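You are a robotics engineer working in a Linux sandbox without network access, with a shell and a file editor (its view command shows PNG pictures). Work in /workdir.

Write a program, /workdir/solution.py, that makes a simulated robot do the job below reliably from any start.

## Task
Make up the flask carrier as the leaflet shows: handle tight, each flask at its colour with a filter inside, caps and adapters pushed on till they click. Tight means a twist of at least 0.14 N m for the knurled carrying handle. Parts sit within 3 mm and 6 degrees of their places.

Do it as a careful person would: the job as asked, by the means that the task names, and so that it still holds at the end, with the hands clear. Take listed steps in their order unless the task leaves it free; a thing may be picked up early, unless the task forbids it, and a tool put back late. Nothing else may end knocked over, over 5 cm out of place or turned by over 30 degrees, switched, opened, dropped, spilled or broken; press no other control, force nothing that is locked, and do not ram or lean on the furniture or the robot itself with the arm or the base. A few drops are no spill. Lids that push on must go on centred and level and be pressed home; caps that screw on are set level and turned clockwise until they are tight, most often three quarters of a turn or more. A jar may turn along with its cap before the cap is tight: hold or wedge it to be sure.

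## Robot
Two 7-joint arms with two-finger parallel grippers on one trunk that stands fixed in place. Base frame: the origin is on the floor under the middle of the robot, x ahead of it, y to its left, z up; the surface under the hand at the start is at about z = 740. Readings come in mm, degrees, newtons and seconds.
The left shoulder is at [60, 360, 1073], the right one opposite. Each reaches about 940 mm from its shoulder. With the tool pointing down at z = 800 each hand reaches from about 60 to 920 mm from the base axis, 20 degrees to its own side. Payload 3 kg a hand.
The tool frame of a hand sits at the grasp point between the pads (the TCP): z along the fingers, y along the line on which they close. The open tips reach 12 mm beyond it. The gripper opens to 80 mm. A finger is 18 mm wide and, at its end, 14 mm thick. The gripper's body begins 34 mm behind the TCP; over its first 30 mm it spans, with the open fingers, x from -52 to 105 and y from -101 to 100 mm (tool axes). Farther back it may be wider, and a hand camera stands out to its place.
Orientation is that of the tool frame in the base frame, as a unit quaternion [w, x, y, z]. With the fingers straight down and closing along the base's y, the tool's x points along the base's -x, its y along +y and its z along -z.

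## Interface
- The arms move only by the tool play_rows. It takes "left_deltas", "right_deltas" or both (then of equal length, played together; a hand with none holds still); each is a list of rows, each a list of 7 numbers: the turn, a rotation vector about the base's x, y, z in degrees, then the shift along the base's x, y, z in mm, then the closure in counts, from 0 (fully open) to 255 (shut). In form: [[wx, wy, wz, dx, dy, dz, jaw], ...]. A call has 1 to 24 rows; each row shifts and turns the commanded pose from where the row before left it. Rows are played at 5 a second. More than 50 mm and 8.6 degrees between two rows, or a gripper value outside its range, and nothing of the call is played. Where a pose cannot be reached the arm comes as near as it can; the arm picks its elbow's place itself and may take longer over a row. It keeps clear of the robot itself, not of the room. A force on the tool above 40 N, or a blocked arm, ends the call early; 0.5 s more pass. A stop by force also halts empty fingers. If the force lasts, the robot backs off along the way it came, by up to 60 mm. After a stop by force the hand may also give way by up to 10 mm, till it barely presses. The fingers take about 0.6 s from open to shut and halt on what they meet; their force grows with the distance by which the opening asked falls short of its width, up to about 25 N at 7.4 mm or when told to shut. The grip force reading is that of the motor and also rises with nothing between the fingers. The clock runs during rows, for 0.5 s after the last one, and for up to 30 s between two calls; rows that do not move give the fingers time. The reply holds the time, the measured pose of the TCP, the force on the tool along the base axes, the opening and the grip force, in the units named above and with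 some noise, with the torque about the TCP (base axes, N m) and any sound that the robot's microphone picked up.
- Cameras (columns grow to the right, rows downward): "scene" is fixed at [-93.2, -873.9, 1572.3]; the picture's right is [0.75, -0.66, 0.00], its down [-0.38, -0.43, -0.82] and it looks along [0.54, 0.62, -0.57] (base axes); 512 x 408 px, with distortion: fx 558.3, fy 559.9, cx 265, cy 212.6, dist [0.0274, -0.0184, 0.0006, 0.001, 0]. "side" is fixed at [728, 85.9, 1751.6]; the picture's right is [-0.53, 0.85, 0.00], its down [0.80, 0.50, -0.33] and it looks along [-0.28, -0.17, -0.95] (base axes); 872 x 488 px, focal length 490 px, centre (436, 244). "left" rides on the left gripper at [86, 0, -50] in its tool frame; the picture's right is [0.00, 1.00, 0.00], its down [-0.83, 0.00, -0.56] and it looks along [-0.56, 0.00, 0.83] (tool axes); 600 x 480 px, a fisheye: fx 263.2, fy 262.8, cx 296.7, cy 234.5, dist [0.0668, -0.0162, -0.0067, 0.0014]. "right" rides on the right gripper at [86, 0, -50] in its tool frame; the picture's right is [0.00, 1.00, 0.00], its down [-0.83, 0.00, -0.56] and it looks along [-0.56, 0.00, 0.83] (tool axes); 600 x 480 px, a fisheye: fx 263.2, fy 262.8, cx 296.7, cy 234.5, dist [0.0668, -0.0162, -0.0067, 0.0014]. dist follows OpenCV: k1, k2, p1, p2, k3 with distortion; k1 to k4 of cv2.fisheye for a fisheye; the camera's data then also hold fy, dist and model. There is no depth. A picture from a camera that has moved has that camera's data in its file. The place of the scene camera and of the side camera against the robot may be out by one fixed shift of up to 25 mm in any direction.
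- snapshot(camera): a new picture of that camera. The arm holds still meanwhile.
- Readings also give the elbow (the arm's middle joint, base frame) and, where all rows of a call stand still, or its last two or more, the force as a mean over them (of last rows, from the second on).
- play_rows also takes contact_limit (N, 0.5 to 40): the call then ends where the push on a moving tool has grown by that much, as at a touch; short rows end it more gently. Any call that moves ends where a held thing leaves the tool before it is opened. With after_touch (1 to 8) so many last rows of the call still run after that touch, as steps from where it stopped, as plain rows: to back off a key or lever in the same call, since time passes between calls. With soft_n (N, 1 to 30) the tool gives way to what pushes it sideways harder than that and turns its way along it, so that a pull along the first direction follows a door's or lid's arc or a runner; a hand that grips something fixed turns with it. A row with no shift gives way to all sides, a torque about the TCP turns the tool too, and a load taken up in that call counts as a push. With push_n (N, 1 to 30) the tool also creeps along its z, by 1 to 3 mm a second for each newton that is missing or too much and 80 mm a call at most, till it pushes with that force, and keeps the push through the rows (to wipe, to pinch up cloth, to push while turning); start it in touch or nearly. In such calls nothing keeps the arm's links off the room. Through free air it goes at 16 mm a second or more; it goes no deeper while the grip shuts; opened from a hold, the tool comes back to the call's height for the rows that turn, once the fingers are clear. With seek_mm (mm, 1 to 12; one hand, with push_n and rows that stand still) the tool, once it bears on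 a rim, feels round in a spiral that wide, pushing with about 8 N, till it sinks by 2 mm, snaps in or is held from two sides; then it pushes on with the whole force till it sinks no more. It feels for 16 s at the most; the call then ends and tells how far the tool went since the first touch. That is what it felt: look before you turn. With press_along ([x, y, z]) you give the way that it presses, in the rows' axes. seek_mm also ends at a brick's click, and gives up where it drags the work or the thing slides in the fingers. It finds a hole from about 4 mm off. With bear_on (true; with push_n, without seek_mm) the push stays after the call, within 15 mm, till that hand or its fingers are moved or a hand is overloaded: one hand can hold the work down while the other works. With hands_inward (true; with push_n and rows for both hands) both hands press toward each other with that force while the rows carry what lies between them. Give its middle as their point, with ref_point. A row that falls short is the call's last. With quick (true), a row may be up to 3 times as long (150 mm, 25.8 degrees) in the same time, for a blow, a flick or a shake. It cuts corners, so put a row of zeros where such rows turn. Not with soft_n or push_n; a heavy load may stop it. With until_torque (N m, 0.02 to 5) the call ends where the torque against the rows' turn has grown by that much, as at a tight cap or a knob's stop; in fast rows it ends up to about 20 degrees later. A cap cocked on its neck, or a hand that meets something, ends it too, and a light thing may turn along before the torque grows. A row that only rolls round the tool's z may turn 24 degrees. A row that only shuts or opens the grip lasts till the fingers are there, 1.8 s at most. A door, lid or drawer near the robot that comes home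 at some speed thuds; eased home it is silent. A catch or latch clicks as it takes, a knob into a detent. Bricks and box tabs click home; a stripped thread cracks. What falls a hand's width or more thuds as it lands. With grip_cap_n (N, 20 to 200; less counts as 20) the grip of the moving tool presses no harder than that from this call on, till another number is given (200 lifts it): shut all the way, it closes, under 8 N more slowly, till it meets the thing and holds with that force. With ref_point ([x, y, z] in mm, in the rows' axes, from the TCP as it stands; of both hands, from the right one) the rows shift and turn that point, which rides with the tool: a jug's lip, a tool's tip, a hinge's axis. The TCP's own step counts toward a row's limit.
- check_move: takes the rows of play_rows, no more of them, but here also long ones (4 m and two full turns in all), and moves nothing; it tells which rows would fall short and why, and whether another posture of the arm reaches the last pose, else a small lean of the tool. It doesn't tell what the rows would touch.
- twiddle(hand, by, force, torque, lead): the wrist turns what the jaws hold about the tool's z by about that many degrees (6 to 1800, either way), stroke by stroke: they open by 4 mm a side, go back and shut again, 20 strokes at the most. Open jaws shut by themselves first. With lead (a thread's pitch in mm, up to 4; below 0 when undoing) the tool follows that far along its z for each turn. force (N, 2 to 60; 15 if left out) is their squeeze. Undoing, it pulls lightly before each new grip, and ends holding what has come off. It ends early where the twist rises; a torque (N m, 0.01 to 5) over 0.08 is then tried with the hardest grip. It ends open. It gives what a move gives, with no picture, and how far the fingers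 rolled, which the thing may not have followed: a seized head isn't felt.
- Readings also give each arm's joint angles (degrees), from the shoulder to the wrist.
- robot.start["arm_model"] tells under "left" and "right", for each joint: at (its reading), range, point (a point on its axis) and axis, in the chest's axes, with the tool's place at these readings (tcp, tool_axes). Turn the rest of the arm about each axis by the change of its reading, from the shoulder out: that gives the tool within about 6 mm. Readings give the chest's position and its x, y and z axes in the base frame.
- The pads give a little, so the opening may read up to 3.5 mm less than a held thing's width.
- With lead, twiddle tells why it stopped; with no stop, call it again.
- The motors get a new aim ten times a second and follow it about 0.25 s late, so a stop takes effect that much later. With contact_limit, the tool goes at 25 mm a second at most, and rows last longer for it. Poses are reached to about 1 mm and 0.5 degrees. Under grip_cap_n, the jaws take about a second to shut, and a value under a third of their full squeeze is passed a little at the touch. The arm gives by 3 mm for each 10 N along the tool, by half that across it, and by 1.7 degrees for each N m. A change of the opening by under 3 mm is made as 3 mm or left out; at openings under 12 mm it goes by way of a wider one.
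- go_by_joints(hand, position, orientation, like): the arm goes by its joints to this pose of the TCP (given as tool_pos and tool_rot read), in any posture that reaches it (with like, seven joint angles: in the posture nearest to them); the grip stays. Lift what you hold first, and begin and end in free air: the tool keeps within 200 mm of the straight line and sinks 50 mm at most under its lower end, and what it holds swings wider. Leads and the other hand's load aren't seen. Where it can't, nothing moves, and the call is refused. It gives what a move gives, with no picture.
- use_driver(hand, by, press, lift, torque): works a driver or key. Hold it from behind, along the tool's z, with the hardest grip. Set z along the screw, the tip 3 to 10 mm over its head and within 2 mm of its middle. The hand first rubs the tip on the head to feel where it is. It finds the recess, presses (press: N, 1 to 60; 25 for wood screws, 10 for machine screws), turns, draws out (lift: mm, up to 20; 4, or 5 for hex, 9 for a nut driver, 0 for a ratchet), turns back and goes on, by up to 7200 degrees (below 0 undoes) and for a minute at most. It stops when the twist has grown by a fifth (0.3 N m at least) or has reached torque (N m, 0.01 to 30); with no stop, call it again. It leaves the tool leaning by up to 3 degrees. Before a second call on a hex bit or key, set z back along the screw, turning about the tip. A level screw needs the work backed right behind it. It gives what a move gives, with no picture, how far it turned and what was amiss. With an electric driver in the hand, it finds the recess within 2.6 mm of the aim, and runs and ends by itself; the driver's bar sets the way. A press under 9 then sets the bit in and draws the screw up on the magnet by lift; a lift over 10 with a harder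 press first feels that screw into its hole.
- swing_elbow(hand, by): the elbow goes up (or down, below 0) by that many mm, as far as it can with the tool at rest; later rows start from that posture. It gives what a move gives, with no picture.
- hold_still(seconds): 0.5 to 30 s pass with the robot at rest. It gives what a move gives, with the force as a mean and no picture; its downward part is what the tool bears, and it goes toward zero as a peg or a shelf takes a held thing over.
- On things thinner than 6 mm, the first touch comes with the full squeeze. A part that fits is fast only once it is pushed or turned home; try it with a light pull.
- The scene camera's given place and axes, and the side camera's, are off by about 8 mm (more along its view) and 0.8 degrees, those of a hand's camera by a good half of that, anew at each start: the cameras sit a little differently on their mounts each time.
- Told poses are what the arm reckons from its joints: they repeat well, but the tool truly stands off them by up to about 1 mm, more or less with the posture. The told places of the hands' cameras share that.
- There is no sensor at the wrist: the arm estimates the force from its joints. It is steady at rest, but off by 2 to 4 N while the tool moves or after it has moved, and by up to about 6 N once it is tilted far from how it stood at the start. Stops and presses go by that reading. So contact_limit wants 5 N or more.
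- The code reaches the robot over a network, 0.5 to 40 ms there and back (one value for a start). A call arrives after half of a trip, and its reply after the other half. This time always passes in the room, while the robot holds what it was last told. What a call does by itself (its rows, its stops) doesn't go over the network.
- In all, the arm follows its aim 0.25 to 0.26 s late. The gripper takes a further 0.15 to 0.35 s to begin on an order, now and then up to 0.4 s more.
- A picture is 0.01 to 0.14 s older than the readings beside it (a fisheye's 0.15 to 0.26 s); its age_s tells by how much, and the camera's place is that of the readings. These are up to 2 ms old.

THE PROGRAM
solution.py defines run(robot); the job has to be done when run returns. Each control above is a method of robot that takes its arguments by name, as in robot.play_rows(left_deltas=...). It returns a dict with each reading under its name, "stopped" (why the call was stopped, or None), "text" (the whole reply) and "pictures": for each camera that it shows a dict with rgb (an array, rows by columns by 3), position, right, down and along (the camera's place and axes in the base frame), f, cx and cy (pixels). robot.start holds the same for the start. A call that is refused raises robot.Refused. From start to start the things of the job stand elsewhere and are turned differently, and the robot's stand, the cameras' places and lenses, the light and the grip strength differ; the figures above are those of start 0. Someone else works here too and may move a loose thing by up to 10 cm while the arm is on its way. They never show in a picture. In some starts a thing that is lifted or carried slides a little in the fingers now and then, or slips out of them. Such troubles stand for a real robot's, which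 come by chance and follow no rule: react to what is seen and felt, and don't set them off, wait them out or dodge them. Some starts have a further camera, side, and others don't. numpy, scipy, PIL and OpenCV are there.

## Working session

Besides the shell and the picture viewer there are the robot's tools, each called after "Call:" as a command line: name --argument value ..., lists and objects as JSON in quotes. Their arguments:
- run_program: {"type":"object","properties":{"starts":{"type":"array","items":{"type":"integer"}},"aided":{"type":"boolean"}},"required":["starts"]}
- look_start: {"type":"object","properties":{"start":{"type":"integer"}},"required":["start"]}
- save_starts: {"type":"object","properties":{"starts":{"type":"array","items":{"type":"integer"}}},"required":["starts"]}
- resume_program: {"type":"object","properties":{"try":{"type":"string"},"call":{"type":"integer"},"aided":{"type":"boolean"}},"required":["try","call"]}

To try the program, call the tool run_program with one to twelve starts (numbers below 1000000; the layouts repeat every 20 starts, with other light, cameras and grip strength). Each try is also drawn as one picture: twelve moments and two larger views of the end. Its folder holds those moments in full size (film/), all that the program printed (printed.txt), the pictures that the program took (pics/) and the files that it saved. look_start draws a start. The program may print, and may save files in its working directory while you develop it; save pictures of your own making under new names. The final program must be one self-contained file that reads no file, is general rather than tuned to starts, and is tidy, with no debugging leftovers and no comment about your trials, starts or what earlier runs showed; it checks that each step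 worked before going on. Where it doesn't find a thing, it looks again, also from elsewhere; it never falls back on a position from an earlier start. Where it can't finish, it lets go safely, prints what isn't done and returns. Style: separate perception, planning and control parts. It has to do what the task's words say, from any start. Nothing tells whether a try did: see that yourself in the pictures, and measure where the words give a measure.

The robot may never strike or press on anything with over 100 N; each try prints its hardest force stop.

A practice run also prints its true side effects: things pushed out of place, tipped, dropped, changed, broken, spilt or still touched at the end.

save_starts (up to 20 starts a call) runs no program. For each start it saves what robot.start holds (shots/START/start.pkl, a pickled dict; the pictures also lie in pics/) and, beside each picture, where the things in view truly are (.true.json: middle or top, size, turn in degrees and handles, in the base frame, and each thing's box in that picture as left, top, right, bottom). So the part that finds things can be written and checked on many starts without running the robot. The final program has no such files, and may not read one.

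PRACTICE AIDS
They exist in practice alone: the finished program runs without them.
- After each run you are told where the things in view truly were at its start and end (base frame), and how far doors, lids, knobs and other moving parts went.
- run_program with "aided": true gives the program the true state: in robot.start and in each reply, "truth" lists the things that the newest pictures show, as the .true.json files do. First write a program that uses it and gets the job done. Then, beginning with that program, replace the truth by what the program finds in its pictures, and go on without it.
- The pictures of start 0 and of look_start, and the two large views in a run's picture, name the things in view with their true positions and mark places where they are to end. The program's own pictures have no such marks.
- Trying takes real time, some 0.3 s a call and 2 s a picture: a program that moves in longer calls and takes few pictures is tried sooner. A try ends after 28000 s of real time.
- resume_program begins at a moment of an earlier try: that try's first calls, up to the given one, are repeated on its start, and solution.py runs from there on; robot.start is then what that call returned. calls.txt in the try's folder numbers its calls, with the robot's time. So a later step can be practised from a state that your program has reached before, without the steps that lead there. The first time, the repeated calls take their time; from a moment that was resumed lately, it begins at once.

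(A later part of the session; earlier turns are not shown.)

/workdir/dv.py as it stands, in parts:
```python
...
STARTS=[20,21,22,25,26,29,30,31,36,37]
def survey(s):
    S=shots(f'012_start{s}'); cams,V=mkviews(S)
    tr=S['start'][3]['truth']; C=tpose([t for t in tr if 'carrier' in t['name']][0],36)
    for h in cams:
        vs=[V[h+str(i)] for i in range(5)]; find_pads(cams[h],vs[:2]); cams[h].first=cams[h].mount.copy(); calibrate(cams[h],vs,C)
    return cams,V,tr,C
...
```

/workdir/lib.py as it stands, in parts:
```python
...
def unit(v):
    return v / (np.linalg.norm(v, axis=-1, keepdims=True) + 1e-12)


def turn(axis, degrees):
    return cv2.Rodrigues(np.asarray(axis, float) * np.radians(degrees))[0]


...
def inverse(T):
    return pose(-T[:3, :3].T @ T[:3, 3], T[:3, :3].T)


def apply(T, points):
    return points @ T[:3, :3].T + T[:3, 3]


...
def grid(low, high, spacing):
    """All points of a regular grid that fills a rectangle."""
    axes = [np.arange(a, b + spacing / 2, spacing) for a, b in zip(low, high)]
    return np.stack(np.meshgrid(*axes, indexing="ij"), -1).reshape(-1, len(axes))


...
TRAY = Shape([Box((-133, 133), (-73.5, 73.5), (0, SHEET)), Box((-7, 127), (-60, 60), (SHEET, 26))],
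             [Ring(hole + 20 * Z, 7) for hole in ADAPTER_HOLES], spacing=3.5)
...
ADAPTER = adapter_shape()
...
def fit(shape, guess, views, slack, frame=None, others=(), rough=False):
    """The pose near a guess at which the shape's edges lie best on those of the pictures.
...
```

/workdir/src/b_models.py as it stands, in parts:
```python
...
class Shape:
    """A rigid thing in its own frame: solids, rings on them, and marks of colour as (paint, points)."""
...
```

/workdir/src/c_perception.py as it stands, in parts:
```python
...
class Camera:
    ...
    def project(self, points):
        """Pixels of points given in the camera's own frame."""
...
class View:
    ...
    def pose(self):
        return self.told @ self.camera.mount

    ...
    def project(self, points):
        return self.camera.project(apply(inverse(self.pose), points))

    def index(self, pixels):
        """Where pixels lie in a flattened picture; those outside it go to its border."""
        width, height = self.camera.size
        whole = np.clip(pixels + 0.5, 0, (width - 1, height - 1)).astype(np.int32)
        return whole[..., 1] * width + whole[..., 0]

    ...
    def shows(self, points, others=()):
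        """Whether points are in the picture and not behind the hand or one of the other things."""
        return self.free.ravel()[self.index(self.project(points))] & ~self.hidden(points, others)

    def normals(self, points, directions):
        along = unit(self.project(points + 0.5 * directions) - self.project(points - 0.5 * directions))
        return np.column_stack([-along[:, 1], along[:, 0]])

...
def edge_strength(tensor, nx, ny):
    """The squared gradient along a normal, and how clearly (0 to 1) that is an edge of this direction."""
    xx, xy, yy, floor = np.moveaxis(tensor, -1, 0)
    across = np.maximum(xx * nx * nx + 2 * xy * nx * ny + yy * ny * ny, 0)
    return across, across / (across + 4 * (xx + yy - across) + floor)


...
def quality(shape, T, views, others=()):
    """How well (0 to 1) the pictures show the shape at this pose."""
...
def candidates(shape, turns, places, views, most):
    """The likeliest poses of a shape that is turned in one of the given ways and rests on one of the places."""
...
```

View /workdir/v/a.png

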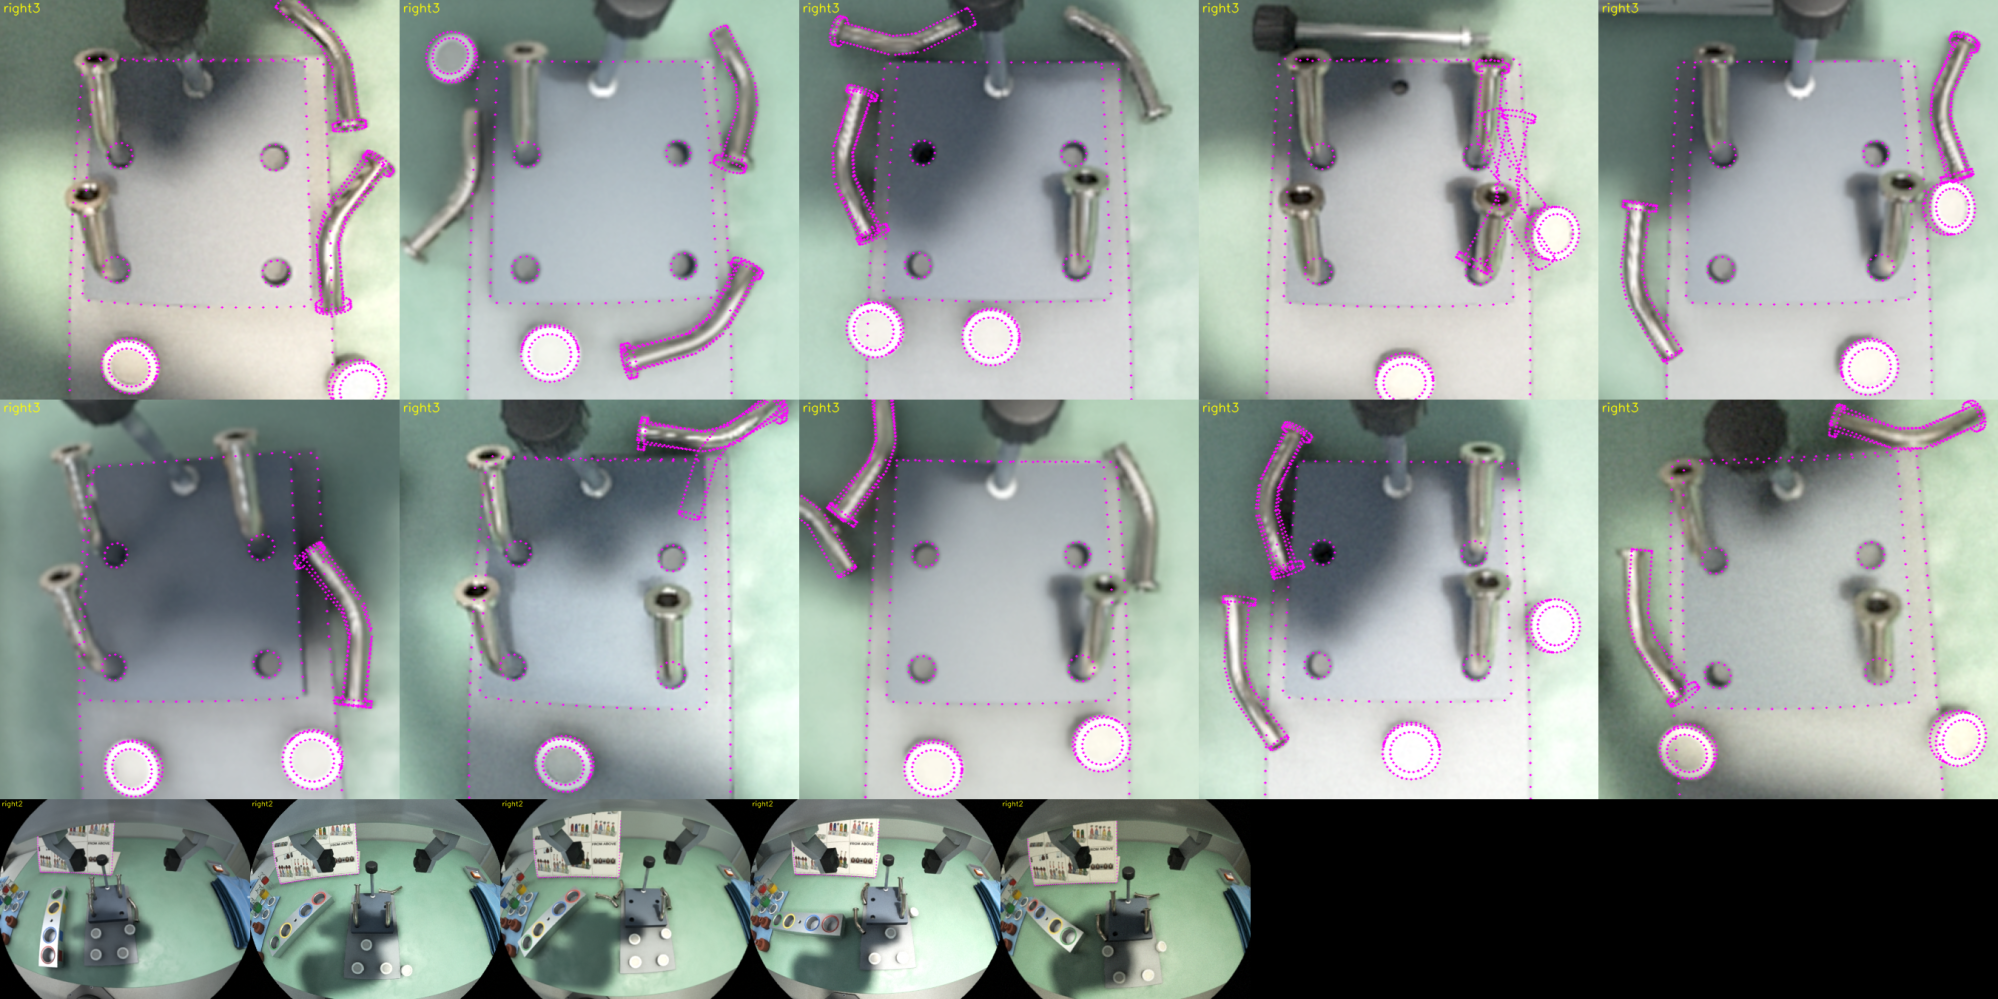

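```bash
cd /workdir; cat > t10.py <<'EOF'
from dv import *
class O: 
    def __init__(s,shape,pose): s.shape,s.pose=shape,pose; s.middle=apply(pose,shape.middle)
yaws=lambda step,lo=0,hi=360:[turn(Z,a) for a in np.arange(lo,hi,step)]
knee=47*Z; lean=turn(X,-45)@Z
SW=pose(knee)@pose(R=turn(unit(lean-Z),180))@pose(-knee)
FL=ADAPTER.solids[-1]
def wing(T,vs,others):
    ed=[];co=[]
    for v in vs:
        eye=apply(inverse(T),v.eye); side=unit(np.cross(FL.axis,eye-FL.b)); best=None
        for sh in np.arange(-3,3.1,1):
            P=np.array([e+sh*FL.axis+sg*r*side for e in(FL.a,FL.b) for sg in(-1,1) for r in(7.3,8.2,9)]); D=np.tile(side,(len(P),1))
            P2=apply(T,P); ok=v.shows(P2,others)
            if ok.sum()<6: continue
            n=v.normals(P2,D@T[:3,:3].T); t=v.tensor.reshape(-1,4)[v.index(v.project(P2))]
            s=edge_strength(t,n[:,0],n[:,1])[1][ok].mean()
            best=max(best or 0,s)
        if best is not None: ed.append(best)
    return np.mean(ed) if ed else 0
out=[]
for s in STARTS[int(sys.argv[1]):int(sys.argv[2])]:
    if s==25: continue
    cams,V,tr,C=survey(s); Rv=[V['right%d'%i] for i in(2,3,4)]
    sp=grid((400,-420,740),(750,-130,740),4); tray=[O(TRAY,fit(TRAY,candidates(TRAY,yaws(2.5,-15,16),sp,Rv,1)[0],Rv,[4,4,.01,.01,.01,2],rough=True))]
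    c=tray[0].pose[:2,3]; lying=[R@turn(Y,sd) for R in yaws(12) for sd in(90,-90)]
    vs=Rv+[V['right0']]; sl=[3,3,3,10,10,6]
    r=[(quality(ADAPTER,T,vs,tray),T) for T in [fit(ADAPTER,T,vs,sl,others=tray,rough=True) for T in candidates(ADAPTER,lying,grid((*(c-(80,130)),742),(*(c+(220,130)),742),4),Rv[:2],14)]]
    r.sort(key=lambda e:-e[0]); k=[]
    for q,T in r:
        if q>.23 and all(np.linalg.norm(apply(T,knee)-apply(U,knee))>25 for U in k):
            k.append(T); U=fit(ADAPTER,T@SW,vs,[1,1,1,2,2,2],others=tray)
            f=Shape([FL],spacing=1.5)
            print(s,f'q {q:.2f} {quality(ADAPTER,U,vs,tray):.2f} wing {wing(T,Rv,tray):.2f} {wing(U,Rv,tray):.2f} top {wing(T,Rv[1:2],tray):.2f} {wing(U,Rv[1:2],tray):.2f} flange {quality(f,fit(f,T,vs,[1,1,1,1,1,1]),Rv,tray):.2f} {quality(f,fit(f,U,vs,[1,1,1,1,1,1]),Rv,tray):.2f}','z',apply(T,np.array([0*Z,knee,FL.b]))[:,2])
EOF
(python3 t10.py 0 5 > /tmp/o1 &  python3 t10.py 5 10 > /tmp/o2; wait); cat /tmp/o1 /tmp/o2
```

```text
20 q 0.48 0.38 wing 0.38 0.31 top 0.45 0.18 flange 0.37 0.11 z [751.9 750.2 748.3]
20 q 0.43 0.40 wing 0.40 0.28 top 0.50 0.17 flange 0.31 0.13 z [750.9 745.8 748.2]
20 q 0.28 0.25 wing 0.17 0.33 top 0.14 0.38 flange 0.13 0.15 z [749.9 748.9 750.2]
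20 q 0.27 0.26 wing 0.17 0.04 top 0.07 0.04 flange 0.08 0.15 z [747.5 748.2 749.4]
21 q 0.41 0.38 wing 0.30 0.37 top 0.37 0.44 flange 0.36 0.26 z [750.  753.1 757.4]
21 q 0.33 0.30 wing 0.30 0.31 top 0.36 0.25 flange 0.27 0.12 z [750.2 749.6 748.4]
21 q 0.32 0.30 wing 0.32 0.25 top 0.44 0.22 flange 0.26 0.24 z [747.9 747.8 749.8]
22 q 0.35 0.32 wing 0.37 0.32 top 0.35 0.24 flange 0.25 0.23 z [751.5 746.8 748.6]
22 q 0.32 0.29 wing 0.33 0.30 top 0.42 0.28 flange 0.35 0.19 z [747.7 747.1 749.4]
22 q 0.32 0.28 wing 0.32 0.34 top 0.36 0.40 flange 0.36 0.25 z [746.4 748.9 750.3]
26 q 0.42 0.32 wing 0.24 0.26 top 0.22 0.40 flange 0.47 0.20 z [748.5 747.4 748.9]
26 q 0.32 0.33 wing 0.54 0.36 top 0.33 0.34 flange 0.22 0.30 z [744.9 744.5 747.9]
26 q 0.24 0.24 wing 0.37 0.05 top 0.41 0.04 flange 0.13 0.13 z [749.  749.4 749.6]
29 q 0.35 0.36 wing 0.43 0.31 top 0.61 0.32 flange 0.21 0.28 z [749.4 744.1 745.9]
29 q 0.28 0.21 wing 0.22 0.19 top 0.11 0.12 flange 0.21 0.06 z [745.1 743.5 754.6]
31 q 0.38 0.37 wing 0.27 0.10 top 0.32 0.13 flange 0.27 0.20 z [747.8 752.8 750.8]
31 q 0.38 0.31 wing 0.31 0.26 top 0.35 0.24 flange 0.37 0.12 z [745.5 747.4 749.6]
31 q 0.36 0.33 wing 0.34 0.22 top 0.36 0.28 flange 0.25 0.18 z [752.9 747.5 748.3]
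31 q 0.29 0.25 wing 0.06 0.09 top 0.00 0.03 flange 0.08 0.18 z [749.1 750.3 751.2]
36 q 0.44 0.41 wing 0.46 0.22 top 0.41 0.21 flange 0.32 0.24 z [749.6 751.5 752.8]
36 q 0.31 0.29 wing 0.24 0.38 top 0.32 0.28 flange 0.22 0.15 z [754.7 743.3 743.5]
37 q 0.39 0.36 wing 0.29 0.13 top 0.30 0.07 flange 0.33 0.19 z [744.8 753.  752.9]
37 q 0.35 0.34 wing 0.36 0.31 top 0.44 0.22 flange 0.22 0.15 z [745.4 743.8 751.9]
```

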